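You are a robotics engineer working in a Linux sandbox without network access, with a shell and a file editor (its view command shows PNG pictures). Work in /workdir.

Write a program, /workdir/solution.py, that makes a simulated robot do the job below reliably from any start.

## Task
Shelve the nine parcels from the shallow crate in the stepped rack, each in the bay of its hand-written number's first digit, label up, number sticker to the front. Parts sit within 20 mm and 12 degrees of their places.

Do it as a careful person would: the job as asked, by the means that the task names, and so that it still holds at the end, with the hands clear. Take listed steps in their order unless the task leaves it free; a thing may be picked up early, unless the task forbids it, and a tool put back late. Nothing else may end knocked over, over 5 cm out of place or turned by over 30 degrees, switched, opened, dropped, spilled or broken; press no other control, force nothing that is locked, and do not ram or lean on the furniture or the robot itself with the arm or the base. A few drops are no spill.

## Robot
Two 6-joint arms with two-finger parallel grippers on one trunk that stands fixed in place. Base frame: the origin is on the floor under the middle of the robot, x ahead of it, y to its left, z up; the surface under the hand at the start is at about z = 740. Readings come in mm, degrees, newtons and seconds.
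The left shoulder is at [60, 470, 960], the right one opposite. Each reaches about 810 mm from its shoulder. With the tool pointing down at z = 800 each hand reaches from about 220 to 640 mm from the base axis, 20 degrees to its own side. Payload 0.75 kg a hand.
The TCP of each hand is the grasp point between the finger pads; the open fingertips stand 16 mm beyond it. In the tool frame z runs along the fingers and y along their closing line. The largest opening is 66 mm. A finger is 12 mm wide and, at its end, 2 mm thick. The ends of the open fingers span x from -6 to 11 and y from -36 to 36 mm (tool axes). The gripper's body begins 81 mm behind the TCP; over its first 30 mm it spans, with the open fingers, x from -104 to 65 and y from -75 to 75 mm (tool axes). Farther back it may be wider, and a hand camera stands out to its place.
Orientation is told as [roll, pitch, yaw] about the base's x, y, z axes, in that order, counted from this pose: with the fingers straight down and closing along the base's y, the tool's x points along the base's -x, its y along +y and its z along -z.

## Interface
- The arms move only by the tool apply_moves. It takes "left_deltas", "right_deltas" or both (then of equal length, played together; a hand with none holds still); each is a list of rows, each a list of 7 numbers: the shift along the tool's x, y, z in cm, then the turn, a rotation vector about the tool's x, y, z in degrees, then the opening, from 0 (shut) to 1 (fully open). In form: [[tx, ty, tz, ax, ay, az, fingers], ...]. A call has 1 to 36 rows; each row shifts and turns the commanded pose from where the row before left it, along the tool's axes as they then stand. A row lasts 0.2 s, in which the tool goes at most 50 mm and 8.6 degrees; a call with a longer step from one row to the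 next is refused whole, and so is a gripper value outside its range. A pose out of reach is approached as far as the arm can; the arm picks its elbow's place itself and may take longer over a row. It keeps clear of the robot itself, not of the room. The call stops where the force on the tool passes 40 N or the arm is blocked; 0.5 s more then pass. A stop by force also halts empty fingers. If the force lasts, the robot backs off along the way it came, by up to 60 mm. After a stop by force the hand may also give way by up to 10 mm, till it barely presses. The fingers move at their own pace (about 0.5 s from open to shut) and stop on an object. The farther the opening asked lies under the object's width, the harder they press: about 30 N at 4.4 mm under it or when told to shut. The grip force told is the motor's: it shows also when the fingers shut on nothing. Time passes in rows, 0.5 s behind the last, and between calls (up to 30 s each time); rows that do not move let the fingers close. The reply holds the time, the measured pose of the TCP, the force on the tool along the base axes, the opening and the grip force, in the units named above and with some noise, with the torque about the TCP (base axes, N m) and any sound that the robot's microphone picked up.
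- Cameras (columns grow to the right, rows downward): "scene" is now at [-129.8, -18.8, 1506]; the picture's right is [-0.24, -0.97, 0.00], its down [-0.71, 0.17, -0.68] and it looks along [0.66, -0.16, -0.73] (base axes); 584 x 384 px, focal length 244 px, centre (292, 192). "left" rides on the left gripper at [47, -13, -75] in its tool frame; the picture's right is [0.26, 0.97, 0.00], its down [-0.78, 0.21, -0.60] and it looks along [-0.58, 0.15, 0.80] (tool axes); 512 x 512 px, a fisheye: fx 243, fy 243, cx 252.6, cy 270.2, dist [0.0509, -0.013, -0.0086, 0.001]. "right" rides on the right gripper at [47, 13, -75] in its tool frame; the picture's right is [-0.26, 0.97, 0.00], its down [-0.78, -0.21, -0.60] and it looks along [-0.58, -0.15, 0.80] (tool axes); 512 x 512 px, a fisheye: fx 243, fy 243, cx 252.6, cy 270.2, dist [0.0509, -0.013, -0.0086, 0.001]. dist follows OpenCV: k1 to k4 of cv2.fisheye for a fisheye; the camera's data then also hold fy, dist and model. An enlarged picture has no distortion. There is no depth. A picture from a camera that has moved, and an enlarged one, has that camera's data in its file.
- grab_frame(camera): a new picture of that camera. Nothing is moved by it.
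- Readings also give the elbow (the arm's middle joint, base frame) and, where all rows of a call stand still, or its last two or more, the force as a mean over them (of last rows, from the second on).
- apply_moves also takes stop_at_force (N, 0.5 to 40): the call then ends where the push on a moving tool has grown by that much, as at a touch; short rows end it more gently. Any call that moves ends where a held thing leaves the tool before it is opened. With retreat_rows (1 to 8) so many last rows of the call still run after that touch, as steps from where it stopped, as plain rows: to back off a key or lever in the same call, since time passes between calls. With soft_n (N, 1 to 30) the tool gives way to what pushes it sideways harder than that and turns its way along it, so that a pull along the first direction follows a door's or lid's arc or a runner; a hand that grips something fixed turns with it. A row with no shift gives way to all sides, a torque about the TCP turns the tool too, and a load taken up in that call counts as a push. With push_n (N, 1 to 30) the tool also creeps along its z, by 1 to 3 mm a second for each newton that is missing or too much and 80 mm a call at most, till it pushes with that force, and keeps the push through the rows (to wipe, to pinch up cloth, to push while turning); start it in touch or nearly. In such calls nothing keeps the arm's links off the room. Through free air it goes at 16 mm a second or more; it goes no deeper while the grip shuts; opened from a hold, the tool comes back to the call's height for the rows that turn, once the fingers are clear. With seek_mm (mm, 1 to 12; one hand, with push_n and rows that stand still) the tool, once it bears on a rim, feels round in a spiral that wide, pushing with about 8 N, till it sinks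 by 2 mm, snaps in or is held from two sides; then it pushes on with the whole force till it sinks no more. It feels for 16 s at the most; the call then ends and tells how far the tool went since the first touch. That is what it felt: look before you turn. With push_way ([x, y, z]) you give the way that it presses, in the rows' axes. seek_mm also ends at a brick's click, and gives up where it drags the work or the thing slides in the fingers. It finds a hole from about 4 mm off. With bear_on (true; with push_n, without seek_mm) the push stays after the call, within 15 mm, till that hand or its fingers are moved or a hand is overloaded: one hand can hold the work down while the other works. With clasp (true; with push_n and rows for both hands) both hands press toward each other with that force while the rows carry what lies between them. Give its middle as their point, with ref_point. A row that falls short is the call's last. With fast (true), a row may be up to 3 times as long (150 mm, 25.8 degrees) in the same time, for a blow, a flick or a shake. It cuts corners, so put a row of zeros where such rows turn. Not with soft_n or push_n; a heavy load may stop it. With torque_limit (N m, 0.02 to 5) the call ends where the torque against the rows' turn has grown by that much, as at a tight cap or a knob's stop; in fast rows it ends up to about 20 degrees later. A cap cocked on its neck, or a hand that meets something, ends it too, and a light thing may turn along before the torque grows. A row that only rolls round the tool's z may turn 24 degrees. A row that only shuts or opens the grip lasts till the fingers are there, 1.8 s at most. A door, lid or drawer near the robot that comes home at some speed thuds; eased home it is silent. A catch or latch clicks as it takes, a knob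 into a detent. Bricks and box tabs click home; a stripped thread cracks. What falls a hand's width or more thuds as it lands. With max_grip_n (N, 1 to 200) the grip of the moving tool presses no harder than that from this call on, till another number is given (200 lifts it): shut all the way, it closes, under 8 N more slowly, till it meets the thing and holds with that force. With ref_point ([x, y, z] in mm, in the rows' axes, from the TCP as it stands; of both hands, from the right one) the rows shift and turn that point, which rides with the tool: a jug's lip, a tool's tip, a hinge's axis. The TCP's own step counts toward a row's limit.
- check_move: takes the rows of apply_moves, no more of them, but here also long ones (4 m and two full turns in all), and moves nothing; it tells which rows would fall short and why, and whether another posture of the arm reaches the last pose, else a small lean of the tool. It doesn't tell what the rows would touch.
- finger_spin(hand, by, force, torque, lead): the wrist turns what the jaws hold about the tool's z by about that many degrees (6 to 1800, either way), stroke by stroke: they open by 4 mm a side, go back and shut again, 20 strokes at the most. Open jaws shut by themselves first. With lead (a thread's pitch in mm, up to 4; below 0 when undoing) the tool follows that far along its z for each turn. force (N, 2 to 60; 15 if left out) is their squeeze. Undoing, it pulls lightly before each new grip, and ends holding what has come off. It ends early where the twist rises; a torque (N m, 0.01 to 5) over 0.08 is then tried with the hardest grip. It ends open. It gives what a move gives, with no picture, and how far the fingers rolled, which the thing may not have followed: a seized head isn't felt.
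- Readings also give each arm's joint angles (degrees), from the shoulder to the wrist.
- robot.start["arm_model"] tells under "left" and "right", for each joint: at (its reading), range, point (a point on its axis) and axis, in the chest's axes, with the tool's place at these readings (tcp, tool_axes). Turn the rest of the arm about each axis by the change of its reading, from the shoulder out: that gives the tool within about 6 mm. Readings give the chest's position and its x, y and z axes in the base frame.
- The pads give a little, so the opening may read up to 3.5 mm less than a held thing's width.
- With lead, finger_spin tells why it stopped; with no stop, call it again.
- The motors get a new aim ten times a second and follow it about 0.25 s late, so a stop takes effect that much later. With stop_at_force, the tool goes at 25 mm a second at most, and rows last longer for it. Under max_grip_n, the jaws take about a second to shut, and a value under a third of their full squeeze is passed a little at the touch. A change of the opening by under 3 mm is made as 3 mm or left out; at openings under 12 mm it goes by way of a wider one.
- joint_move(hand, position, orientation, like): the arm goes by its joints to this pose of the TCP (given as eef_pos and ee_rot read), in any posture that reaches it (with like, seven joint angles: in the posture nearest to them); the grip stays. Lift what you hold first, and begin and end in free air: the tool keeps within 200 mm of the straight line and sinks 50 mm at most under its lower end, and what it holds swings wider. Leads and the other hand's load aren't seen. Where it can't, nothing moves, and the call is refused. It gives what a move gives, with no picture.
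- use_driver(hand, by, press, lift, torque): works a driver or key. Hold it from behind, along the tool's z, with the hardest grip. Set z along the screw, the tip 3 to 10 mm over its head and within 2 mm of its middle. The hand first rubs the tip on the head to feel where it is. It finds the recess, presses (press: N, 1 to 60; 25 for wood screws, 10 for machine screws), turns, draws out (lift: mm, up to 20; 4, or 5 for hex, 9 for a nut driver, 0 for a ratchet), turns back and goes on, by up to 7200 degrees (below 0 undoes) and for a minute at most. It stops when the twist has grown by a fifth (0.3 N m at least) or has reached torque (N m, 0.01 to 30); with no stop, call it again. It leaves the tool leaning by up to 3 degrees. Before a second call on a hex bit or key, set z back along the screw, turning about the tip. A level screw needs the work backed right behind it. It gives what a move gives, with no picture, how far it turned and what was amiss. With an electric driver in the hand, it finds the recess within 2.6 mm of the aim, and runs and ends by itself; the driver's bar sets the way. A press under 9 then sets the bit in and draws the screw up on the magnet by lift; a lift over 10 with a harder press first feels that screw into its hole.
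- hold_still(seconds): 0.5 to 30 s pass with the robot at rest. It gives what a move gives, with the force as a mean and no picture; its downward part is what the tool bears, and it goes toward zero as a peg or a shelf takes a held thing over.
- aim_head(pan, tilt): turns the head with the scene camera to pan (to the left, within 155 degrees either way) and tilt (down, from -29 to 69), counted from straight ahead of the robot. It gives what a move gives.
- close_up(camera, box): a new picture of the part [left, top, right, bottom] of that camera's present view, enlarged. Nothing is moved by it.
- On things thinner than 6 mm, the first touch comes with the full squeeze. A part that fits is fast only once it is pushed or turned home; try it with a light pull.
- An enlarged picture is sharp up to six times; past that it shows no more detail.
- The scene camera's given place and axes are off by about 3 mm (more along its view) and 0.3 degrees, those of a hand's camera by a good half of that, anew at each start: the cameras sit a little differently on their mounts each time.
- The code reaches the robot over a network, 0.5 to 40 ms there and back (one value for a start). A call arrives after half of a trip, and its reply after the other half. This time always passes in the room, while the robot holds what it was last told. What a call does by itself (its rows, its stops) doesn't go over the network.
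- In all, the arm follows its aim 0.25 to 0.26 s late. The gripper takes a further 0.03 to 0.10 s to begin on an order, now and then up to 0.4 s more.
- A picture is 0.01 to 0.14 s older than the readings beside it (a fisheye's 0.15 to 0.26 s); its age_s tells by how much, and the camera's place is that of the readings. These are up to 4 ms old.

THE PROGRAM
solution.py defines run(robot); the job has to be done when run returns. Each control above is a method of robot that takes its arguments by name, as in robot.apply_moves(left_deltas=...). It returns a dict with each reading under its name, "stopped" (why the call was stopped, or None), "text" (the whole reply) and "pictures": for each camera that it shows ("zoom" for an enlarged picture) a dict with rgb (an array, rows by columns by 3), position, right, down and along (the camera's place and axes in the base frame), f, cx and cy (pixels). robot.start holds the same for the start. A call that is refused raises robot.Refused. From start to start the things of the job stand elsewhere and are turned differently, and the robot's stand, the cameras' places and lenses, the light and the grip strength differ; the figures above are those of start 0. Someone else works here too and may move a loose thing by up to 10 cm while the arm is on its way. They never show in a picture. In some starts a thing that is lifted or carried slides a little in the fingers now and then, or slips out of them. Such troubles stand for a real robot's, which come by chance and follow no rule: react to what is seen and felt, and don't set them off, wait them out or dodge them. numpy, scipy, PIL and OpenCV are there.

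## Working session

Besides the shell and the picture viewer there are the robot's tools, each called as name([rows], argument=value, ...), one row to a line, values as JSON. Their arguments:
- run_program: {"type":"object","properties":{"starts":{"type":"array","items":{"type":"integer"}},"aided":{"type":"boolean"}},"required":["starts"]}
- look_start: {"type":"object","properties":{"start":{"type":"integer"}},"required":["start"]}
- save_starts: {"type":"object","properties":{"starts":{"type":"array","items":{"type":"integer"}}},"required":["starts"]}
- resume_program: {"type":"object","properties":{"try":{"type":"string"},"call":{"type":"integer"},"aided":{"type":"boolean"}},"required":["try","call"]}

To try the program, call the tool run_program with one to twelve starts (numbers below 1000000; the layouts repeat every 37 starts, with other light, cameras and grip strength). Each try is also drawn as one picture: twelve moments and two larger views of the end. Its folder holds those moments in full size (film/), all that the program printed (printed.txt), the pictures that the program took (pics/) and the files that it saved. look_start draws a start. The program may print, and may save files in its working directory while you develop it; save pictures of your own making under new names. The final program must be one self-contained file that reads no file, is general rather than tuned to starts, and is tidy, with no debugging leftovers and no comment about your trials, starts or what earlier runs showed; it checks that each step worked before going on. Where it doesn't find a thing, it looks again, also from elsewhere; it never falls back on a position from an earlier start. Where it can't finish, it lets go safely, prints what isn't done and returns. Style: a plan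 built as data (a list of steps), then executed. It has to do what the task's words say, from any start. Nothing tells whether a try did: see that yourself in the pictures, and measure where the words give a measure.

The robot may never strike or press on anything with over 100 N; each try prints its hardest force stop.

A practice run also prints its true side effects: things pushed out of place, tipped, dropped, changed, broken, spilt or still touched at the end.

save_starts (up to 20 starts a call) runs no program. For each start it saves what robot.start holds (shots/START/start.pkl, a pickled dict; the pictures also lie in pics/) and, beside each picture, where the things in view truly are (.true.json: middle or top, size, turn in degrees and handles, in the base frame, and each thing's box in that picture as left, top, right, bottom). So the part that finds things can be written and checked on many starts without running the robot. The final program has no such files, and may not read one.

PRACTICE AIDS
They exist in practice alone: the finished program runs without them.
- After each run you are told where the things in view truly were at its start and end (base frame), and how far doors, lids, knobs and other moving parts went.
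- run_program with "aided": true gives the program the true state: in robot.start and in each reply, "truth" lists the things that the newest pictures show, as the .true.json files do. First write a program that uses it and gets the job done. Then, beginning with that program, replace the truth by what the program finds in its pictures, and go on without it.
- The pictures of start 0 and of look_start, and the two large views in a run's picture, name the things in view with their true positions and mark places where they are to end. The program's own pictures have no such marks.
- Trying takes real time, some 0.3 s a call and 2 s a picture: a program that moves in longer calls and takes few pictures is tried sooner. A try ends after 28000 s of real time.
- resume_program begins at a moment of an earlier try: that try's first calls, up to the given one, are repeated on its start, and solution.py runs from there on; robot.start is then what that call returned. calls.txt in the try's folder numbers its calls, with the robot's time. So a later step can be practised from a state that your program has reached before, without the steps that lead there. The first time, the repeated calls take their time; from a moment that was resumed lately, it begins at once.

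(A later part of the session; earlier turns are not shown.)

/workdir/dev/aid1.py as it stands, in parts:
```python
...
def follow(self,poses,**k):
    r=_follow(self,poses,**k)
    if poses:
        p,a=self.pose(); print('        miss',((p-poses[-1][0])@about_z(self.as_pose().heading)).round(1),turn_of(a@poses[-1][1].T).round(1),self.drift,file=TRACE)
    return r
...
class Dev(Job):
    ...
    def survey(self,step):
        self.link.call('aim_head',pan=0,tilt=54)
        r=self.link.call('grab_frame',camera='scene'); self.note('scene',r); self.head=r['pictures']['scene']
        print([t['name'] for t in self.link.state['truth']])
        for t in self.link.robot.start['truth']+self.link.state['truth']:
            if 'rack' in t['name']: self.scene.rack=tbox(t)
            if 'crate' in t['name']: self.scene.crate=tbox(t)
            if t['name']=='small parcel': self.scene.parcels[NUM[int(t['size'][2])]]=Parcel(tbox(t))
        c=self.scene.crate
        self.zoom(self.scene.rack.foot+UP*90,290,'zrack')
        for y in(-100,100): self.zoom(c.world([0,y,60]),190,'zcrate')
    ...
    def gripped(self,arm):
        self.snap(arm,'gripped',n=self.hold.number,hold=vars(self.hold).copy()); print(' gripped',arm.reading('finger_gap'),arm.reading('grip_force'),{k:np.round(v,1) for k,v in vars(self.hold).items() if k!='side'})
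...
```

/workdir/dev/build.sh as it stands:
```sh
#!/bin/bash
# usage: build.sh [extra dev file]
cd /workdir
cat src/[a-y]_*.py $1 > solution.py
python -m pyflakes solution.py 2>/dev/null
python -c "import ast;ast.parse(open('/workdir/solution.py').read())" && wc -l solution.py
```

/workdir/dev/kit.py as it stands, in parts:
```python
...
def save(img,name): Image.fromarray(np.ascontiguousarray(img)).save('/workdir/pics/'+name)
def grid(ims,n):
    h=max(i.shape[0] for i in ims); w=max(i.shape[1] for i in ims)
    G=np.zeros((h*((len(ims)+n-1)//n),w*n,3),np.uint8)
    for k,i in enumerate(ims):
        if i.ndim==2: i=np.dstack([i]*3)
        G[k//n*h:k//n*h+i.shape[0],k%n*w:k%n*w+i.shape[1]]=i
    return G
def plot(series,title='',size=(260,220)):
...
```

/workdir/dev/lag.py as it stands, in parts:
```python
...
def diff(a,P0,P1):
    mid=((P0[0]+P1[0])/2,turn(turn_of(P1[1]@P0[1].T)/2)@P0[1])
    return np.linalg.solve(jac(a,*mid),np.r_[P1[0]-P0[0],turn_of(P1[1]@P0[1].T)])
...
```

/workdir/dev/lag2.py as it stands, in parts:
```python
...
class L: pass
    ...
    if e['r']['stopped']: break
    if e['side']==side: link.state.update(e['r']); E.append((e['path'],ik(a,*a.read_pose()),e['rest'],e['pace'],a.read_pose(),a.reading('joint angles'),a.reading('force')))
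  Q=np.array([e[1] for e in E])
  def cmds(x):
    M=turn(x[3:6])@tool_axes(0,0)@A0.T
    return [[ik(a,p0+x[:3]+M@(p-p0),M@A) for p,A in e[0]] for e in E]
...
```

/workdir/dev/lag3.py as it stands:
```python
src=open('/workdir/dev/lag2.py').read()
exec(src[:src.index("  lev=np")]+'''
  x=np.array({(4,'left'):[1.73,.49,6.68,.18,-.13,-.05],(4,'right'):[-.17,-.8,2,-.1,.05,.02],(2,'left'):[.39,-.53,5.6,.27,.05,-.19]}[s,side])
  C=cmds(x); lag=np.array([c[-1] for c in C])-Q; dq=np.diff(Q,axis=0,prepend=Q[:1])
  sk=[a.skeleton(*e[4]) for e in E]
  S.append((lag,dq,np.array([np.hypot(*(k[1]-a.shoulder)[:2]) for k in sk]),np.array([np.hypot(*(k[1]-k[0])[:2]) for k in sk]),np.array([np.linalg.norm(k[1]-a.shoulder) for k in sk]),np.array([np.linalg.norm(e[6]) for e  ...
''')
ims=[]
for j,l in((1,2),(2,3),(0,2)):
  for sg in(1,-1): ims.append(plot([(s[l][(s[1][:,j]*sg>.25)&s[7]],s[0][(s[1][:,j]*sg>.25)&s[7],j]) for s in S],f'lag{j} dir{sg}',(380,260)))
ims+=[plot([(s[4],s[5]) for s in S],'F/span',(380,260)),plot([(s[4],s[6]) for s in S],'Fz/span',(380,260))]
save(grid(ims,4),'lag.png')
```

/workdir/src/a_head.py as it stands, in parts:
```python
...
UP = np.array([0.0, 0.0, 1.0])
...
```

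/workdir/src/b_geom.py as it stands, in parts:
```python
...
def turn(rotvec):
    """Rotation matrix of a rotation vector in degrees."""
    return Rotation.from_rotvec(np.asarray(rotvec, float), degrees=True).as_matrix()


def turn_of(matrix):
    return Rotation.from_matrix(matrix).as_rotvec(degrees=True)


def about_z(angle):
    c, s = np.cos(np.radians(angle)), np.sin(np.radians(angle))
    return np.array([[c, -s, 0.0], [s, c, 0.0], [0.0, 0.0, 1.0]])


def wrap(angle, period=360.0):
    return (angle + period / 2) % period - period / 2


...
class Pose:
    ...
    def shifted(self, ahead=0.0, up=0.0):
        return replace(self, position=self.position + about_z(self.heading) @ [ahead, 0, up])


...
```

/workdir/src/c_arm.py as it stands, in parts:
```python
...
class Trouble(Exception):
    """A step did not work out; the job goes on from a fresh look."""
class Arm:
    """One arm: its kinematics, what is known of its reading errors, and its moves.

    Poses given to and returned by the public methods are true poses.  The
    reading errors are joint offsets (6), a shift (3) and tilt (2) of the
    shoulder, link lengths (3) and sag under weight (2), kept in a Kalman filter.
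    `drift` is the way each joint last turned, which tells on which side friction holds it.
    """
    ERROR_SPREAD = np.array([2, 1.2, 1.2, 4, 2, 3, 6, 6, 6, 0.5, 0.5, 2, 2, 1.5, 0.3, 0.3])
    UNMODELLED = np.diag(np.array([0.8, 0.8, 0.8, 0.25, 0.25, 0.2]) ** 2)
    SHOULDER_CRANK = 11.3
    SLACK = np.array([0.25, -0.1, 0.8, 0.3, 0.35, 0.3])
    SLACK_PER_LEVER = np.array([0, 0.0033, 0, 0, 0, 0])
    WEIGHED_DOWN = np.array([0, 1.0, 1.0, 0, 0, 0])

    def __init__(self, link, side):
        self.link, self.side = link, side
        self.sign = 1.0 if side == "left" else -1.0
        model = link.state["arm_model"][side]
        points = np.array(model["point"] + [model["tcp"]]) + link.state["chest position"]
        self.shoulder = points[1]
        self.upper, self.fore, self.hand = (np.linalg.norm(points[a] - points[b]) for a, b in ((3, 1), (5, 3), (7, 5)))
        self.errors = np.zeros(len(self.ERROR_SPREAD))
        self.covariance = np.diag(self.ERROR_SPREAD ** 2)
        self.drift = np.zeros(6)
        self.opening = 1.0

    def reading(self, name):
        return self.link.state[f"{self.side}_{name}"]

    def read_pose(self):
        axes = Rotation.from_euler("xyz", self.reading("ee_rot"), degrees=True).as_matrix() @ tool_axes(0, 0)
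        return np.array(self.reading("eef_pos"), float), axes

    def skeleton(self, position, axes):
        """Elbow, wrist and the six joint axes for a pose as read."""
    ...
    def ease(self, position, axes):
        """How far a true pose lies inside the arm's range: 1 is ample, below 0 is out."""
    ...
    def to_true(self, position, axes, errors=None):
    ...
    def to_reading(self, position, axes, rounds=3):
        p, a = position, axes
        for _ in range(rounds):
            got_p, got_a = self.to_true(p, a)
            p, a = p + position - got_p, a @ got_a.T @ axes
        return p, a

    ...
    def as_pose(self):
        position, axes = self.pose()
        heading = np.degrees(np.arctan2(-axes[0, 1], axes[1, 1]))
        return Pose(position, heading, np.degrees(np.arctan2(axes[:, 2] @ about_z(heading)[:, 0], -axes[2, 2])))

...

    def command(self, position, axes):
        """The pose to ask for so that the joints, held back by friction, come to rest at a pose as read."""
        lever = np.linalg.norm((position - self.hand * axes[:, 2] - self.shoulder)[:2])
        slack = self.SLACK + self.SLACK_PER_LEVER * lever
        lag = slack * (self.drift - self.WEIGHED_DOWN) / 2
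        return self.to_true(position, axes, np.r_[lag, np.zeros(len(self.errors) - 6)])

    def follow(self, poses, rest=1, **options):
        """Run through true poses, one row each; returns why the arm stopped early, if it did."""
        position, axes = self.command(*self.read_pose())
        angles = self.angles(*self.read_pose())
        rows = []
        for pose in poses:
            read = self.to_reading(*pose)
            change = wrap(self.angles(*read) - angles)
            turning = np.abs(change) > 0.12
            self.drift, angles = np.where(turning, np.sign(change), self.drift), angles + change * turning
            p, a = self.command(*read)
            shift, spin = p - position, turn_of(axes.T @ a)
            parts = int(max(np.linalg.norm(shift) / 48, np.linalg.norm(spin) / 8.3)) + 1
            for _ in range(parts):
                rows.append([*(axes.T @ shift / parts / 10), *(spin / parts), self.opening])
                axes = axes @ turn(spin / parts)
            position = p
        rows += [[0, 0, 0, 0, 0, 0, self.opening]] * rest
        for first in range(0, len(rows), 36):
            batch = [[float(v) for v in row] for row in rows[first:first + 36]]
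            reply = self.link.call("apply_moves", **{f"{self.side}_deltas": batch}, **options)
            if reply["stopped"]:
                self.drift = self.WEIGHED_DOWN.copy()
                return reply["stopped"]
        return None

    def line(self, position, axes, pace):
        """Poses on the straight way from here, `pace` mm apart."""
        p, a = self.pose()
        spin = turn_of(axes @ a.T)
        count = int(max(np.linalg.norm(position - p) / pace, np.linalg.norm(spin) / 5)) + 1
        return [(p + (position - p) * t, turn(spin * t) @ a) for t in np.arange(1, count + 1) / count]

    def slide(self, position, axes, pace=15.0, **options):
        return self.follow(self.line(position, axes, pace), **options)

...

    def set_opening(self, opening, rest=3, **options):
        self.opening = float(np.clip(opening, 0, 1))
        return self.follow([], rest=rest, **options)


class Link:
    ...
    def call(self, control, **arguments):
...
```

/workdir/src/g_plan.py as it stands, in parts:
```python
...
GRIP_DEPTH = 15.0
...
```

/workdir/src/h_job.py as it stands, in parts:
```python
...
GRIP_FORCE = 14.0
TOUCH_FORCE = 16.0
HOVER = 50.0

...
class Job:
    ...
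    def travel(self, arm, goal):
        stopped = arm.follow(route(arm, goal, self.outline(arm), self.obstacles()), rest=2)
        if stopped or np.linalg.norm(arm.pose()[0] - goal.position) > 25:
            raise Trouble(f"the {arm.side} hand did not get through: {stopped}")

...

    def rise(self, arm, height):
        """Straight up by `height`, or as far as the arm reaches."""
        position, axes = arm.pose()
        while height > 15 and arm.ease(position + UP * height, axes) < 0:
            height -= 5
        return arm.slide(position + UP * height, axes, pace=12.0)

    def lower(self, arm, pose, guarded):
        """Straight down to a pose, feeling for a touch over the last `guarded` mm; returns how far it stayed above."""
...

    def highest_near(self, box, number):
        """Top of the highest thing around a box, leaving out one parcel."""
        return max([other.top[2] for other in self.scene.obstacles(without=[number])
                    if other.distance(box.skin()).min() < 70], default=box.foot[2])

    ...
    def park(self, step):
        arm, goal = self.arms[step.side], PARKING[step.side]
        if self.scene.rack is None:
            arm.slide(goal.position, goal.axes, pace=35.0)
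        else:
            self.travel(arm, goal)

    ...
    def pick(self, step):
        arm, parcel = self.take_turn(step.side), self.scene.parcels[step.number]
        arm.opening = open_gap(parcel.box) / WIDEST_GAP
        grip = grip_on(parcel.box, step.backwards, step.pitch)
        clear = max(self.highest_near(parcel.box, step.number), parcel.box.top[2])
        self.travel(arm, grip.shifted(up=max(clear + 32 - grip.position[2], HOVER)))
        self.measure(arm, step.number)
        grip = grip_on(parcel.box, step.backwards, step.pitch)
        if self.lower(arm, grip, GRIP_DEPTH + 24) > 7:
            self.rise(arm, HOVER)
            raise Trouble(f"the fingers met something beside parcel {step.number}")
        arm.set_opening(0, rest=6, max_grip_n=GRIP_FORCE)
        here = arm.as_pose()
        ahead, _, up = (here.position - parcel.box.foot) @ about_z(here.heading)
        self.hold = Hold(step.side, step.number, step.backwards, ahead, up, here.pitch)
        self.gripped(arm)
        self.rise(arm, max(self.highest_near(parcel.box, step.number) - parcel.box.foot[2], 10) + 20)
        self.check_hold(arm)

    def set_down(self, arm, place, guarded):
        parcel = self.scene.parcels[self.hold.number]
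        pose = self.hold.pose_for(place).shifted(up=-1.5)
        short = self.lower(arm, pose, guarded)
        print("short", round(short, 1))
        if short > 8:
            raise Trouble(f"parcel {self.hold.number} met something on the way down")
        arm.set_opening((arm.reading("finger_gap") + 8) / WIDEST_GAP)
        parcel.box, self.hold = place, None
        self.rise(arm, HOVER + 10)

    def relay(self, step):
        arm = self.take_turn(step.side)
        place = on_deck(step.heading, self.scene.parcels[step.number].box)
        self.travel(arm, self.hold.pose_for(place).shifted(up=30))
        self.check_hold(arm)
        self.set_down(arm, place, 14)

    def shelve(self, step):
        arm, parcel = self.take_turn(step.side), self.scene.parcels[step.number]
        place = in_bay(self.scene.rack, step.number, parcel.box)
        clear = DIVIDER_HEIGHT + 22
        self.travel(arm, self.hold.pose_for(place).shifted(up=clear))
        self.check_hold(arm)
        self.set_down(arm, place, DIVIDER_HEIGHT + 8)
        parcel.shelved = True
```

```bash
cd /workdir; sed -n '/action=.pick/,$p' runs/013_start0/trace.txt | cut -c1-200 | head -90
```

```text
-- Step(action='pick', side='right', number=1, backwards=False, pitch=34, heading=0.0)
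29 46.0 left 17 {} [ 332.7  466.  1042.3] -0.3 0.0 F [6.5, -0.4, 1.4] gap 65.9 0.1 None
        miss [ 2.7 -4.   2.3] [-0.3  0.  -0.3] [ 1. -1.  1. -1.  1.  1.]
30 50.7 right 21 {} [551.2  -2.2 852.9] 3.8 34.1 F [-11.3, -13.9, 1.2] gap 65.9 0.2 None
        miss [ 4.4  2.5 -1.1] [ 0.2 -0.1 -0.2] [ 1.  1. -1. -1. -1.  1.]
31 grab_frame {'camera': 'right'}
32 52.1 right 4 {} [546.9  -7.7 830.8] 3.8 33.5 F [13.8, 17.2, -3.9] gap 65.9 0.0 None
        miss [-0.3 -2.7 -5.2] [-0.4  0.5 -0.2] [ 1. -1.  1. -1. -1.  1.]
33 53.0 right 2 {} [545.4  -6.1 828.2] 4.1 33.9 F [6.0, 6.3, 0.0] gap 65.9 0.1 None
        miss [-1.6 -1.  -1.8] [-0.5  0.   0.1] [ 1.  1.  1. -1. -1.  1.]
34 53.9 right 2 {} [547.6  -2.5 836.3] 4.1 34.6 F [-10.7, -14.2, 1.1] gap 65.9 0.0 None
        miss [0.8 2.4 6.3] [ 0.6 -0.5  0.1] [-1.  1. -1.  1. -1. -1.]
35 54.8 right 2 {} [546.2  -8.  827.6] 4.2 33.4 F [2.6, 2.9, 1.5] gap 65.9 0.0 None
        miss [-1.  -3.  -2.4] [-0.5  0.6  0.2] [-1.  1.  1.  1.  1. -1.]
36 55.7 right 2 {} [548.   -3.9 834. ] 3.5 34.4 F [-9.8, -13.1, 2.0] gap 65.9 0.0 None
        miss [1. 1. 4.] [ 0.6 -0.3 -0.5] [ 1.  1. -1. -1.  1.  1.]
37 56.7 right 2 {} [545.6  -6.1 828.3] 4.3 33.7 F [2.6, 2.2, 3.0] gap 65.9 0.1 None
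        miss [-1.5 -1.  -1.7] [-0.5  0.3  0.3] [ 1.  1.  1.  1.  1. -1.]
38 57.6 right 2 {} [546.8  -4.  829.1] 4.1 34.2 F [-5.0, -5.7, 2.2] gap 65.9 0.0 None
        miss [-0.1  1.  -0.9] [ 0.3 -0.1  0.1] [ 1.  1. -1.  1. -1.  1.]
39 59.5 right 6 {'stop_at_force': 16.0} [548.3  -3.6 809.7] 4.0 34.6 F [0.8, 1.2, 2.5] gap 65.9 0.0 None
        miss [1.4 1.3 1.1] [ 0.3 -0.6 -0. ] [ 1.  1.  1. -1. -1.  1.]
40 60.6 right 6 {'stop_at_force': 16.0} [546.5  -6.5 798.4] 3.7 33.6 F [-6.6, -7.5, -0.4] gap 65.9 0.1 stopped in row 3 (right hand): the force on the tool changed by as much as was asked; the command
        miss [-0.6 -1.4  7.4] [-0.9  0.3 -0.3] [0. 1. 1. 0. 0. 0.]
41 61.7 right 3 {'stop_at_force': 16.0} [548.7  -0.9 801.9] 4.3 34.3 F [0.8, 0.7, 1.9] gap 65.9 0.1 None
        miss [ 2.   3.9 10.9] [ 0.5 -0.2  0.3] [ 0.  1.  1. -1. -1.  1.]
42 63.5 right 6 {} [548.5   0.8 850. ] 4.1 34.3 F [2.1, 1.0, -5.0] gap 65.9 0.0 None
        miss [-0.   1.7 -1.9] [ 0.4  0.1 -0.2] [ 0. -1. -1.  1.  1. -1.]
```

```bash
cd /workdir; cat > dev/lag4.py <<'EOF'
src=open('/workdir/dev/lag2.py').read().replace("a.reading('force')))","a.reading('force'),a.reading('moment')))")
exec(src[:src.index("  lev=np")]+'''
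  x=np.array({(4,'left'):[1.73,.49,6.68,.18,-.13,-.05],(4,'right'):[-.17,-.8,2,-.1,.05,.02],(2,'left'):[.39,-.53,5.6,.27,.05,-.19]}[s,side])
  T=[]
  for e in E:
    p,A=e[4]; el,w,J=a.skeleton(p,A); piv=[a.shoulder,a.shoulder,el,w,w,w]; F=np.array(e[6]); M=np.array(e[7])
    T.append([[np.cross(j,p-q)@F/1000 for j,q in zip(J,piv)],[np.cross(j,w-q)@F/1000 for j,q in zip(J,piv)],[j@M for j in J]])
  T=np.array(T); C=cmds(x); lag=np.array([c[-1] for c in C])-Q; small=np.array([e[3]==6 for e in E])[1:]
  dl=np.diff(lag,axis=0)[small]; dT=np.diff(T,axis=0)[small]
  for j in range(6):
    for name,X in (('tcp',dT[:,0,j:j+1]),('wrist',dT[:,1,j:j+1]),('all',np.c_[dT[:,:,j]]),('w3',dT[:,1,:3])):
        c=np.linalg.lstsq(X,dl[:,j],rcond=None)[0]; print(f'{j} {name} {c} {dl[:,j].std():.2f}->{(dl[:,j]-X@c).std():.2f}',end=' | ')
    print()
  S.append((dl,dT,lag,T))
''')
save(grid([plot([(s[1][:,k,j],s[0][:,j]) for s in S],f'dlag{j}/dT{k}') for k in (0,1,2) for j in range(6)],6),'lag.png')
EOF
python dev/lag4.py
```

```text
0 tcp [-0.05] 0.21->0.20 | 0 wrist [-0.36] 0.21->0.18 | 0 all [ 0.01 -0.39 -0.13] 0.21->0.18 | 0 w3 [-0.37  0.01  0.02] 0.21->0.18 | 
1 tcp [0.07] 0.76->0.75 | 1 wrist [-0.47] 0.76->0.26 | 1 all [ 0.12 -0.48  0.04] 0.76->0.21 | 1 w3 [ 0.08 -0.45  0.11] 0.76->0.23 | 
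2 tcp [-0.19] 0.59->0.23 | 2 wrist [-0.46] 0.59->0.25 | 2 all [-0.12 -0.24 -0.26] 0.59->0.19 | 2 w3 [-0.25  0.11 -0.42] 0.59->0.19 | 
3 tcp [0.52] 0.22->0.20 | 3 wrist [0.] 0.22->0.22 | 3 all [ 0.29  0.   -1.35] 0.22->0.18 | 3 w3 [ 0.19  0.01 -0.04] 0.22->0.21 | 
4 tcp [0.07] 0.34->0.31 | 4 wrist [0.] 0.34->0.34 | 4 all [ 0.01  0.   -0.97] 0.34->0.15 | 4 w3 [0.11 0.08 0.18] 0.34->0.27 | 
5 tcp [-3.14e+13] 0.33->0.33 | 5 wrist [0.] 0.33->0.33 | 5 all [0.   0.   2.63] 0.33->0.30 | 5 w3 [-0.26 -0.01  0.04] 0.33->0.31 | 
0 tcp [-0.03] 0.24->0.24 | 0 wrist [-0.26] 0.24->0.22 | 0 all [ 0.13 -0.33  0.97] 0.24->0.20 | 0 w3 [-0.25  0.03  0.04] 0.24->0.21 | 
1 tcp [0.26] 0.83->0.68 | 1 wrist [-0.47] 0.83->0.24 | 1 all [ 0.09 -0.43  0.1 ] 0.83->0.20 | 1 w3 [ 0.03 -0.43  0.1 ] 0.83->0.21 | 
2 tcp [-0.17] 0.75->0.26 | 2 wrist [-0.49] 0.75->0.34 | 2 all [-0.14 -0.17 -0.45] 0.75->0.24 | 2 w3 [-0.04  0.14 -0.4 ] 0.75->0.28 | 
3 tcp [0.27] 0.14->0.13 | 3 wrist [0.] 0.14->0.14 | 3 all [ 0.08  0.   -1.36] 0.14->0.09 | 3 w3 [ 0.04 -0.03  0.  ] 0.14->0.13 | 
4 tcp [0.07] 0.31->0.22 | 4 wrist [0.] 0.31->0.31 | 4 all [ 0.02  0.   -0.78] 0.31->0.14 | 4 w3 [-0.06  0.01  0.16] 0.31->0.21 | 
5 tcp [-1.38e+14] 0.24->0.23 | 5 wrist [0.] 0.24->0.24 | 5 all [-0.    0.    1.67] 0.24->0.23 | 5 w3 [-0.25  0.03 -0.01] 0.24->0.21 | 
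0 tcp [-0.07] 0.26->0.25 | 0 wrist [-0.28] 0.26->0.24 | 0 all [-0.02 -0.27 -0.35] 0.26->0.23 | 0 w3 [-0.29  0.04  0.03] 0.26->0.23 | 
1 tcp [0.07] 0.74->0.74 | 1 wrist [-0.46] 0.74->0.20 | 1 all [ 0.   -0.47 -0.33] 0.74->0.18 | 1 w3 [ 0.11 -0.44  0.06] 0.74->0.18 | 
2 tcp [-0.18] 0.61->0.31 | 2 wrist [-0.46] 0.61->0.29 | 2 all [-0.08 -0.28 -0.06] 0.61->0.26 | 2 w3 [-0.17  0.08 -0.43] 0.61->0.26 | 
3 tcp [0.53] 0.29->0.26 | 3 wrist [0.] 0.29->0.29 | 3 all [ 0.09  0.   -1.95] 0.29->0.23 | 3 w3 [ 0.19 -0.05 -0.06] 0.29->0.27 | 
4 tcp [0.05] 0.36->0.35 | 4 wrist [0.] 0.36->0.36 | 4 all [ 0.    0.   -1.08] 0.36->0.17 | 4 w3 [0.24 0.09 0.18] 0.36->0.29 | 
5 tcp [1.47e+14] 0.37->0.37 | 5 wrist [0.] 0.37->0.37 | 5 all [0.   0.   2.16] 0.37->0.35 | 5 w3 [-0.2   0.07  0.06] 0.37->0.35 | 
```

View /workdir/pics/lag.png

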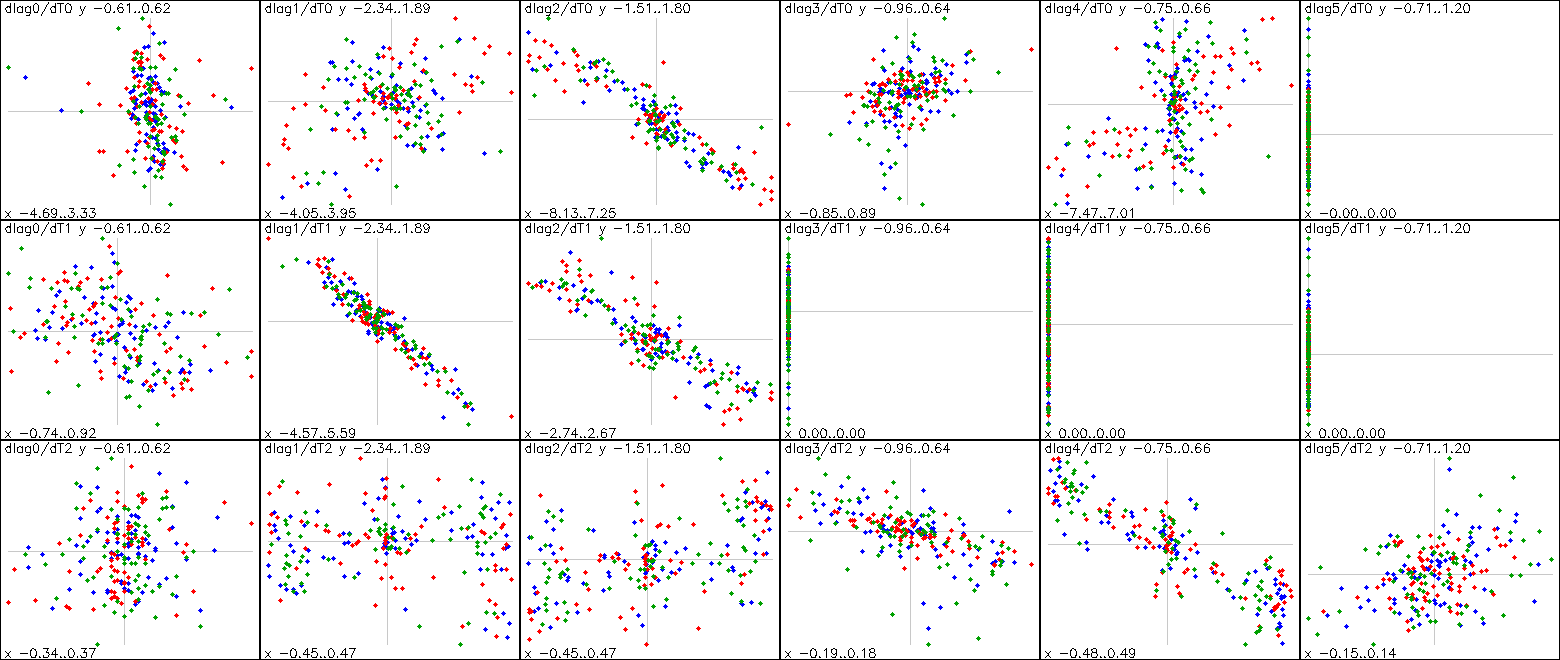

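```bash
cd /workdir; python - <<'EOF'
p='/workdir/src/c_arm.py'; s=open(p).read()
a=s.index("    def command(self"); b=s.index("    def line(self")
s=s[:a]+'''    def lag(self):
        """How far each joint is held back by friction, as the motors' torques tell."""
        elbow, wrist, joints = self.skeleton(*self.read_pose())
        force = np.array(self.reading("force")) + UP * self.load
        levers = (wrist - [self.shoulder, self.shoulder, elbow]) / 1000
        moments = np.vstack([np.cross(levers, force), [self.reading("moment")] * 3])
        return -self.GIVE * (moments * joints).sum(1)

    def slack(self, position, axes):
        """The lag of each joint while it turns."""
        return self.SLACK + self.SLACK_PER_LEVER * np.linalg.norm((position - self.hand * axes[:, 2] - self.shoulder)[:2])

    def command(self, position, axes, lag):
        """The pose to ask for so that the joints, lagging and sagging, come to rest at a pose as read."""
        offsets = lag - self.slack(position, axes) * [0, 1, 1, 0, 0, 0]
        return self.to_true(position, axes, np.r_[offsets, np.zeros(len(self.errors) - 6)])

    def follow(self, poses, rest=1, **options):
        """Run through true poses, one row each; returns why the arm stopped early, if it did."""
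        lag, angles = self.lag(), self.angles(*self.read_pose())
        position, axes = self.command(*self.read_pose(), lag)
        rows = []
        for pose in poses:
            read = self.to_reading(*pose)
            change = wrap(self.angles(*read) - angles)
            turning = np.abs(change) > 0.1
            lag, angles = np.where(turning, np.sign(change) * self.slack(*read), lag), angles + change * turning
            p, a = self.command(*read, lag)
            shift, spin = p - position, turn_of(axes.T @ a)
            parts = int(max(np.linalg.norm(shift) / 48, np.linalg.norm(spin) / 8.3)) + 1
            for _ in range(parts):
                rows.append([*(axes.T @ shift / parts / 10), *(spin / parts), self.opening])
                axes = axes @ turn(spin / parts)
            position = p
        rows += [[0, 0, 0, 0, 0, 0, self.opening]] * rest
        for first in range(0, len(rows), 36):
            batch = [[float(v) for v in row] for row in rows[first:first + 36]]
            reply = self.link.call("apply_moves", **{f"{self.side}_deltas": batch}, **options)
            if reply["stopped"]:
                return reply["stopped"]
        return None

'''+s[b:]
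a=s.index("    SLACK = "); b=s.index("\n    def __init__")
s=s[:a]+'''    GIVE = np.array([0.33, 0.46, 0.46, 1.3, 1.0, 0.0])
    SLACK = np.array([0.1, -0.03, 0.45, 0.12, 0.18, 0.0])
    SLACK_PER_LEVER = np.array([0, 0.0017, 0, 0, 0, 0])
'''+s[b:]
s=s.replace("        self.drift = np.zeros(6)\n","        self.load = 0.0\n").replace("    `drift` is the way each joint last turned, which tells on which side friction holds it.\n","")
s=s.replace("def follow(self, poses, rest=1,","def follow(self, poses, rest=3,")
s=s.replace("count = int(max(np.linalg.norm(position - p) / pace, np.linalg.norm(spin) / 5)) + 1","count = int(max(np.linalg.norm(position - p) / pace, np.linalg.norm(spin) / 5, 2)) + 1")
open(p,'w').write(s)
p='/workdir/src/h_job.py'; s=open(p).read()
s=s.replace(", rest=2)",")")
s=s.replace("        self.gripped(arm)\n","        arm.load = PARCEL_WEIGHT\n        self.gripped(arm)\n").replace("parcel.box, self.hold = place, None","parcel.box, self.hold, arm.load = place, None, 0.0").replace("HOVER = 50.0","PARCEL_WEIGHT = 1.6\nHOVER = 50.0")
open(p,'w').write(s)
p='/workdir/dev/aid1.py'; s=open(p).read()
s=s.replace("self.drift,file","(self.lag()/(self.slack(p,a)+1e-9)).round(1),file")
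open(p,'w').write(s)
EOF
dev/build.sh dev/aid1.py
```

```text
950 solution.py
```

run_program(starts=[0], aided=true)

```text
start 0: the program crashed; ended at 71 s after 41 calls; force stops 0; side effects: ps parcel1 is still touched; picture: runs/014_start0/film.png
truly, at the start (base frame, mm): small parcel middle [547.0, -5.0, 776.0], turned -86.0 degrees; small parcel middle [410.0, -53.0, 784.0], turned 97.0 degrees; small parcel middle [528.0, 182.0, 774.0], turned -84.0 degrees; small parcel middle [385.0, 187.0, 780.0], turned -86.0 degrees; small parcel middle [557.0, -99.0, 778.0], turned 97.0 degrees; small parcel middle [393.0, 107.0, 786.0], turned -84.0 degrees; small parcel middle [538.0, 88.0, 782.0], turned 94.0 degrees; small parcel middle [418.0, -133.0, 775.0], turned -83.0 degrees; small parcel middle [401.0, 27.0, 773.0], turned -84.0 degrees; stepped parcel rack middle [366.0, -425.0, 842.0], turned -90.0 degrees; shallow parcel crate middle [472.0, 34.0, 769.0], turned -84.0 degrees; battery cover middle [320.0, 345.0, 748.0], turned 3.0 degrees; battery cover middle [230.0, 345.0, 748.0], turned -3.0 degrees; battery cover middle [410.0, 345.0, 748.0], turned 1.0 degrees
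truly, at the end (base frame, mm): small parcel middle [547.0, -6.0, 776.0], turned -86.0 degrees; small parcel middle [410.0, -53.0, 784.0], turned 97.0 degrees; small parcel middle [528.0, 182.0, 774.0], turned -84.0 degrees; small parcel middle [385.0, 187.0, 780.0], turned -86.0 degrees; small parcel middle [557.0, -99.0, 778.0], turned 97.0 degrees; small parcel middle [393.0, 107.0, 786.0], turned -84.0 degrees; small parcel middle [538.0, 88.0, 782.0], turned 94.0 degrees; small parcel middle [418.0, -133.0, 775.0], turned -83.0 degrees; small parcel middle [401.0, 27.0, 773.0], turned -84.0 degrees; shallow parcel crate middle [472.0, 34.0, 769.0], turned -84.0 degrees; handheld scanner middle [281.0, 450.0, 751.0], turned -93.0 degrees; handheld scanner middle [281.0, 548.0, 751.0], turned -89.0 degrees; battery cover middle [320.0, 345.0, 748.0], turned 3.0 degrees; battery cover middle [410.0, 345.0, 748.0], turned 1.0 degrees; battery cover middle [230.0, 345.0, 748.0], turned -3.0 degrees; charging dock middle [445.0, 595.0, 761.0], turned -90.0 degrees
dheld scanner', 'charging dock', 'stepped parcel rack', 'battery cover']
plates 181
plates 159
plates 135
plates 185
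[('pick', 1, False, 34), ('shelve', 1, False, 0.0), ('pick', 2, False, 0), ('shelve', 2, False, 0.0), ('pick', 8, False, 0), ('shelve', 8, False, 0.0), ('pick', 6, False, 48), ('relay', 6, False, 0.0), ('pick', 6, False, 0), ('shelve', 6, False, 0.0), ('pick', 9, False, 10), ('shelve', 9, False, 0.0), ('pick', 5, True, 26), ('relay', 5, False, 0.0), ('pick', 5, False, 0), ('shelve', 5, False, 0.0)]
measure 1 [547.0, -5.0, 776.0] -86.0 [745.0, 806.0] was [547.  -5. 745.] 4.0
Traceback (most recent call last):
  File "solution.py", line 946, in run
    job.execute(plan)
    ~~~~~~~~~~~^^^^^^
  File "solution.py", line 894, in execute
    for s in steps: print('--',s,file=TRACE); Job.execute(self,[s])
                                              ~~~~~~~~~~~^^^^^^^^^^
  File "solution.py", line 747, in execute
    getattr(self, step.action)(step)
    ~~~~~~~~~~~~~~~~~~~~~~~~~~^^^^^^
  File "solution.py", line 836, in pick
    self.gripped(arm)
    ~~~~~~~~~~~~^^^^^
  File "solution.py", line 930, in gripped
    self.snap(arm,'gripped',n=self.hold.number,hold=vars(self.hold).copy()); print(' gripped',arm.reading('finger_gap'),arm.reading('grip_force'),{k:np.round(v,1) for k,v in vars(self.hold).items() if k!='side'})
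                                                                                                                                                     ~~~~~~~~^^^^^
numpy._core._exceptions._UFuncOutputCastingError: Cannot cast ufunc 'multiply' output from dtype('float64') to dtype('bool') with casting rule 'same_kind'
```

```bash
cd /workdir; sed -n '/action=.pick/,$p' runs/014_start0/trace.txt | cut -c1-170 | head -70
```

```text
-- Step(action='pick', side='right', number=1, backwards=False, pitch=34, heading=0.0)
29 49.3 left 18 {} [ 329.1  465.4 1040.9] 0.2 0.3 F [6.4, -0.1, 1.9] gap 65.9 0.0 None
        miss [-0.9 -4.6  0.9] [ 0.  -0.3  0.2] [-0.  -1.4  0.7  0.2  1.4  0. ]
30 54.3 right 22 {} [549.6  -3.5 851.6] 3.9 33.6 F [-5.8, -6.7, 1.6] gap 65.9 0.1 None
        miss [ 2.7  1.4 -2.4] [ 0.1  0.4 -0.1] [-0.4  0.7  0.2 -1.2 -1.  -0. ]
31 grab_frame {'camera': 'right'}
32 56.0 right 6 {} [546.3  -4.2 833.4] 4.2 33.8 F [12.5, 15.1, -3.1] gap 65.9 0.0 None
        miss [-0.6  0.9 -2.6] [0.1 0.2 0.2] [ 0.2 -1.2  0.2 -1.  -1.1 -0. ]
33 57.7 right 6 {} [545.2  -7.7 824.3] 4.0 33.7 F [2.4, 2.2, 2.4] gap 65.9 0.0 None
        miss [-2.  -2.6 -5.7] [-0.7  0.2 -0. ] [ 0.9  0.6  0.9 -1.3 -1.3 -0. ]
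34 59.5 right 6 {} [546.3  -5.1 826.7] 3.7 33.9 F [-10.1, -12.7, 2.0] gap 65.9 0.2 None
        miss [-0.7 -0.1 -3.3] [-0.1  0.1 -0.3] [ 0.4  0.8 -0.4  0.4  0.4  0. ]
35 61.2 right 6 {} [545.4  -5.2 826.2] 4.0 33.7 F [4.3, 4.3, -4.1] gap 65.9 0.0 None
        miss [-1.6 -0.1 -3.8] [-0.3  0.2 -0. ] [ 1.2 -1.2 -0.9 -0.2  0.6 -0. ]
36 62.9 right 6 {} [547.3  -4.8 830.8] 4.2 34.0 F [-2.6, -2.3, -2.9] gap 65.9 0.1 None
        miss [0.3 0.1 0.8] [0.1 0.1 0.2] [-1.1 -0.8 -1.1  0.7  0.9  0. ]
37 64.1 right 8 {'stop_at_force': 16.0} [547.4  -5.  830.5] 4.3 33.8 F [-5.7, -8.3, -0.1] gap 65.9 0.0 stopped in row 1 (right hand): the force on the tool changed by as 
        miss [ 0.4 -0.1 22. ] [0.  0.2 0.3] [ 1.7  0.1 -0.6  0.8  0.9  0. ]
38 66.8 right 8 {'stop_at_force': 16.0} [546.3  -8.9 799.2] 3.9 33.7 F [-5.1, -6.0, 2.7] gap 65.9 0.0 None
        miss [-0.9 -3.9 -9.4] [-0.8  0.3 -0.1] [-0.2  0.7  0.2 -0.9 -1.2 -0. ]
39 68.5 right 6 {'stop_at_force': 16.0} [548.9  -4.6 793. ] 3.9 33.9 F [-6.3, -7.9, 3.0] gap 65.9 0.0 None
        miss [1.9 0.2 2. ] [-0.1  0.1 -0.1] [ 0.3  0.8  0.1  1.1 -1.4  0. ]
40 70.8 right 6 {'max_grip_n': 14.0} [548.6  -4.3 790.4] 3.7 33.9 F [-1.9, -2.1, 0.7] gap 52.8 14.0 None
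41 grab_frame {'camera': 'right'}
```

```bash
cd /workdir; cat > dev/lag5.py <<'EOF'
import sys,pickle; sys.path.insert(0,'/workdir/dev')
from kit import save,plot,grid
exec(''.join(open(f'/workdir/src/{n}.py').read() for n in ('a_head','b_geom','c_arm')))
np.set_printoptions(suppress=True,linewidth=200,precision=2)
class L: pass
for s,side in((4,'left'),(4,'right'),(2,'left')):
  LOG,st=pickle.load(open(f'/workdir/runs/012_start{s}/log.pkl','rb')); link=L(); link.state=dict(st); a=Arm(link,side); D=[]
  for e in LOG:
    if e['r']['stopped']: break
    if e['side']==side:
        link.state.update(e['r']); D.append(np.r_[a.angles(*a.read_pose()),a.lag()/(a.slack(*a.read_pose())+1e-9),e['pace'],a.slack(*a.read_pose())[1]])
  D=np.array(D); dq=np.diff(D[:,:6],axis=0); D=D[1:]
  print(s,side)
  for j in range(5):
    print('  ',j,[ (sg,np.percentile(D[(dq[:,j]*sg>.3)&(D[:,12]==6),6+j],[20,50,80])) for sg in(1,-1)], [np.percentile(D[(dq[:,j]*sg>.3)&(D[:,12]==6)&(D[:,13]>.7),6+j],[20,50,80]) for sg in(1,-1)] if j in(1,2) else '')
EOF
python dev/lag5.py
```

```text
4 left
   0 [(1, array([-0.16,  0.08,  0.52])), (-1, array([-0.65, -0.3 ,  0.05]))] 
   1 [(1, array([0.55, 0.71, 0.98])), (-1, array([-1.73, -1.31, -1.11]))] [array([0.55, 0.57, 0.68]), array([-1.27, -1.13, -1.11])]
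   2 [(1, array([0.72, 0.88, 1.08])), (-1, array([-1.31, -1.07, -0.87]))] [array([0.54, 0.77, 0.89]), array([-1.04, -0.87, -0.73])]
   3 [(1, array([0.21, 0.52, 0.96])), (-1, array([-0.72, -0.51, -0.33]))] 
   4 [(1, array([1.13, 1.21, 1.29])), (-1, array([-1.28, -1.22, -1.13]))] 
4 right
   0 [(1, array([0.29, 0.65, 1.43])), (-1, array([-0.92, -0.18,  0.36]))] 
   1 [(1, array([0.48, 0.64, 0.77])), (-1, array([-1.61, -1.43, -1.26]))] [array([0.48, 0.6 , 0.77]), array([-1.56, -1.33, -1.25])]
   2 [(1, array([0.52, 0.81, 1.09])), (-1, array([-1.32, -1.11, -0.93]))] [array([0.38, 0.6 , 0.83]), array([-1.15, -0.99, -0.58])]
   3 [(1, array([0.57, 0.67, 0.82])), (-1, array([-1.12, -1.  , -0.91]))] 
   4 [(1, array([1.13, 1.25, 1.35])), (-1, array([-1.27, -1.15, -1.11]))] 
2 left
   0 [(1, array([-0.02,  0.26,  0.62])), (-1, array([-1.59, -0.65, -0.05]))] 
   1 [(1, array([0.5 , 0.66, 0.96])), (-1, array([-1.67, -1.41, -1.26]))] [array([0.55, 0.63, 0.71]), array([-1.37, -1.26, -1.24])]
   2 [(1, array([0.64, 0.74, 0.99])), (-1, array([-1.37, -1.01, -0.85]))] [array([0.51, 0.64, 0.7 ]), array([-0.97, -0.95, -0.7 ])]
   3 [(1, array([0.46, 0.67, 0.99])), (-1, array([-0.84, -0.61, -0.47]))] 
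   4 [(1, array([0.92, 1.05, 1.13])), (-1, array([-1.14, -1.06, -0.91]))] 
```

```bash
cd /workdir; python - <<'EOF'
p='/workdir/src/c_arm.py'; s=open(p).read()
a=s.index("    SLACK = "); b=s.index("\n    def __init__")
s=s[:a]+'''    SLACK = np.array([0.06, -0.03, 0.38, 0.08, 0.2, 0.0])
    SLACK_PER_LEVER = np.array([0, 0.0016, 0, 0, 0, 0])
    SLACK_BIAS = np.array([0, -0.37, -0.17, 0, 0, 0])
'''+s[b:]
s=s.replace("            lag, angles = np.where(turning, np.sign(change) * self.slack(*read), lag), angles + change * turning\n","            lag = np.where(turning, (np.sign(change) + self.SLACK_BIAS) * self.slack(*read), lag)\n            angles = angles + change * turning\n")
s=s.replace("offsets = lag - self.slack(position, axes) * [0, 1, 1, 0, 0, 0]","offsets = lag - self.slack(position, axes) * [0, 0.7, 0.7, 0, 0, 0]")
a=s.index("    def slide(self"); b=s.index("    def set_opening")
s=s[:a]+'''    def slide(self, pose, pace=15.0):
        """Go straight to a pose; returns the miss along the heading, to its left and upward."""
        stopped = self.follow(self.line(pose.position, pose.axes, pace))
        if stopped:
            raise Trouble(f"the {self.side} hand was stopped: {stopped}")
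        return (self.pose()[0] - pose.position) @ about_z(pose.heading)

    def descend(self, pose, entry):
        """Come straight down to a pose; returns how far the hand stayed above it.

        The soft joints keep best to their line while they go on sinking, so the hand
        is lined up on the way, before the tight part begins `entry` mm above the pose.
        """
        for extra in (14, 9, 5, 2, 12, 7, 3, 0):
            miss = self.slide(pose.shifted(up=entry + extra), pace=7.0)
            if extra < 10 and abs(miss[1]) < 1.3 and abs(miss[0]) < 3:
                break
        for height in (entry * 0.55, entry * 0.2, 0, 0):
            miss = self.slide(pose.shifted(up=height), pace=6.0)
            if miss[2] > 12 or height == 0 and miss[2] < 2:
                break
        return miss[2] + height

'''+s[b:]
open(p,'w').write(s)
p='/workdir/src/h_job.py'; s=open(p).read()
a=s.index("    def rise(self"); b=s.index("    def highest_near")
s=s[:a]+'''    def rise(self, arm, height):
        """Straight up by `height`, or as far as the arm reaches."""
        here = arm.as_pose()
        while height > 15 and arm.ease(here.position + UP * height, here.axes) < 0:
            height -= 5
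        arm.slide(here.shifted(up=height), pace=10.0)

'''+s[b:]
s=s.replace("self.lower(arm, grip, GRIP_DEPTH + 24)","arm.descend(grip, GRIP_DEPTH + 22)").replace("self.lower(arm, pose, guarded)","arm.descend(pose, guarded)").replace("arm.slide(goal.position, goal.axes, pace=35.0)","arm.slide(goal, pace=35.0)").replace("TOUCH_FORCE = 16.0\n","").replace("HOVER = 50.0","HOVER = 60.0").replace("DIVIDER_HEIGHT + 8)","DIVIDER_HEIGHT + 5)").replace("DIVIDER_HEIGHT + 22","DIVIDER_HEIGHT + 28").replace("place, 14)","place, 8)")
open(p,'w').write(s)
p='/workdir/dev/aid1.py'; s=open(p).read()
s=s.replace("np.round(v,1) for k,v in vars(self.hold).items() if k!='side'","round(float(v),1) for k,v in vars(self.hold).items() if k in('ahead','up','pitch')")
s=s.replace("        print([t['name'] for t in self.link.state['truth']])\n","")
open(p,'w').write(s)
EOF
dev/build.sh dev/aid1.py
```

```text
944 solution.py
```

run_program(starts=[0], aided=true)

```text
start 0: the program ran to its end; ended at 383 s after 217 calls; force stops 0; side effects: none; picture: runs/015_start0/film.png
truly, at the start (base frame, mm): small parcel middle [547.0, -5.0, 776.0], turned -86.0 degrees; small parcel middle [410.0, -53.0, 784.0], turned 97.0 degrees; small parcel middle [528.0, 182.0, 774.0], turned -84.0 degrees; small parcel middle [385.0, 187.0, 780.0], turned -86.0 degrees; small parcel middle [557.0, -99.0, 778.0], turned 97.0 degrees; small parcel middle [393.0, 107.0, 786.0], turned -84.0 degrees; small parcel middle [538.0, 88.0, 782.0], turned 94.0 degrees; small parcel middle [418.0, -133.0, 775.0], turned -83.0 degrees; small parcel middle [401.0, 27.0, 773.0], turned -84.0 degrees; stepped parcel rack middle [366.0, -425.0, 842.0], turned -90.0 degrees; shallow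 parcel crate middle [472.0, 34.0, 769.0], turned -84.0 degrees; battery cover middle [320.0, 345.0, 748.0], turned 3.0 degrees; battery cover middle [230.0, 345.0, 748.0], turned -3.0 degrees; battery cover middle [410.0, 345.0, 748.0], turned 1.0 degrees
truly, at the end (base frame, mm): small parcel middle [299.0, -274.0, 811.0], turned -90.0 degrees; small parcel middle [300.0, -348.0, 819.0], turned -90.0 degrees; small parcel middle [528.0, 182.0, 774.0], turned -84.0 degrees; small parcel middle [385.0, 187.0, 780.0], turned -86.0 degrees; small parcel middle [304.0, -580.0, 813.0], turned -90.0 degrees; small parcel middle [438.0, -309.0, 886.0], turned -90.0 degrees; small parcel middle [538.0, 88.0, 782.0], turned 94.0 degrees; small parcel middle [438.0, -461.0, 875.0], turned -90.0 degrees; small parcel middle [439.0, -539.0, 873.0], turned -90.0 degrees; handheld scanner middle [281.0, 450.0, 751.0], turned -93.0 degrees; handheld scanner middle [281.0, 548.0, 751.0], turned -89.0 degrees; battery cover middle [320.0, 345.0, 748.0], turned 3.0 degrees; battery cover middle [410.0, 345.0, 748.0], turned 1.0 degrees; battery cover middle [230.0, 345.0, 748.0], turned -3.0 degrees; charging dock middle [445.0, 595.0, 761.0], turned -90.0 degrees; handheld scanner middle [281.0, 645.0, 751.0], turned -92.0 degrees
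.7 13.7 think [ 296.9 -349.1  875.5] ([298.0, -349.0, 879.0], -90.0, 1)
short 1.2
 put [ 297.7 -349.   780.5] 0.0 ([300.0, -348.0, 819.0], -90.0, 0, [780.0, 857.0]) 128.7
measure 5 [557.0, -99.0, 778.0] 97.0 [745.0, 810.0] was [557. -99. 745.] 187.0
 gripped 45.8 13.8 {'ahead': -0.1, 'up': 49.6, 'pitch': 26.1}
 held 45.8 13.9 think [559.5 -96.4 867.1] ([561.0, -97.0, 867.0], 98.0, 1)
 held 45.8 13.7 think [ 91.9  -0.3 896.1] ([95.0, -1.0, 901.0], 90.0, 2)
short 0.1
 put [ 90.   0. 835.] 180.0 ([93.0, 1.0, 866.0], 90.0, 0, [833.0, 898.0]) 175.3
measure 5 [93.0, 1.0, 866.0] 90.0 [833.0, 898.0] was [ 90.   0. 835.] 180.0
 gripped 45.4 14.4 {'ahead': 1.4, 'up': 52.1, 'pitch': 0.2}
 held 45.4 14.1 think [ 93.6   4.4 897.3] ([93.0, 4.0, 895.0], 90.0, 0)
 held 45.4 14.0 think [ 297.9 -572.   868.7] ([300.0, -571.0, 863.0], -89.0, 2)
short 6.7
 put [ 297.7 -577.   780.5] 0.0 ([304.0, -580.0, 813.0], -90.0, 0, [780.0, 845.0]) 224.2
measure 8 [418.0, -133.0, 775.0] -83.0 [745.0, 804.0] was [ 418. -133.  745.] 7.0
 gripped 47.7 13.9 {'ahead': 0.0, 'up': 43.3, 'pitch': 0.3}
 held 47.7 14.3 think [ 417.2 -133.   897.1] ([418.0, -133.0, 897.0], -83.0, 0)
 held 47.7 14.0 think [ 438.2 -463.7  930.9] ([440.0, -463.0, 932.0], -89.0, 0)
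short 1.9
 put [ 435.5 -463.   846.5] 0.0 ([438.0, -461.0, 875.0], -90.0, 0, [845.0, 904.0]) 265.0
measure 6 [393.0, 107.0, 786.0] -84.0 [745.0, 826.0] was [393. 107. 745.] 6.0
 gripped 51.8 15.0 {'ahead': -2.6, 'up': 62.1, 'pitch': 48.0}
 held 51.8 14.4 think [392.3 111.  881.2] ([393.0, 110.0, 881.0], -84.0, 0)
 held 51.8 14.7 think [ 93.5  -4.4 902.2] ([95.0, -5.0, 906.0], -90.0, 1)
short -0.1
 put [ 90.   0. 835.] 0.0 ([92.0, 0.0, 874.0], -91.0, 0, [833.0, 914.0]) 301.4
measure 6 [92.0, 0.0, 874.0] -91.0 [833.0, 914.0] was [ 90.   0. 835.] 0.0
 gripped 51.8 13.2 {'ahead': -1.7, 'up': 65.0, 'pitch': -0.3}
 held 51.8 13.6 think [ 93.5  -0.1 905.5] ([94.0, -1.0, 904.0], -91.0, 0)
 held 51.8 13.3 think [ 434.4 -311.6  937.1] ([434.0, -311.0, 933.0], -90.0, 2)
short 4.0
 put [ 435.5 -311.   846.5] 0.0 ([438.0, -309.0, 886.0], -90.0, 0, [845.0, 926.0]) 339.3
measure 9 [401.0, 27.0, 773.0] -84.0 [745.0, 800.0] was [401.  27. 745.] 6.0
 gripped 50.6 13.9 {'ahead': -0.5, 'up': 41.3, 'pitch': 9.9}
 held 50.6 13.7 think [401.5  30.4 881.9] ([403.0, 30.0, 882.0], -84.0, 2)
 held 50.6 14.4 think [ 439.2 -536.6  927.4] ([442.0, -536.0, 929.0], -89.0, 1)
short 2.0
 put [ 435.5 -539.   846.5] 0.0 ([439.0, -539.0, 873.0], -90.0, 0, [845.0, 900.0]) 379.7
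```

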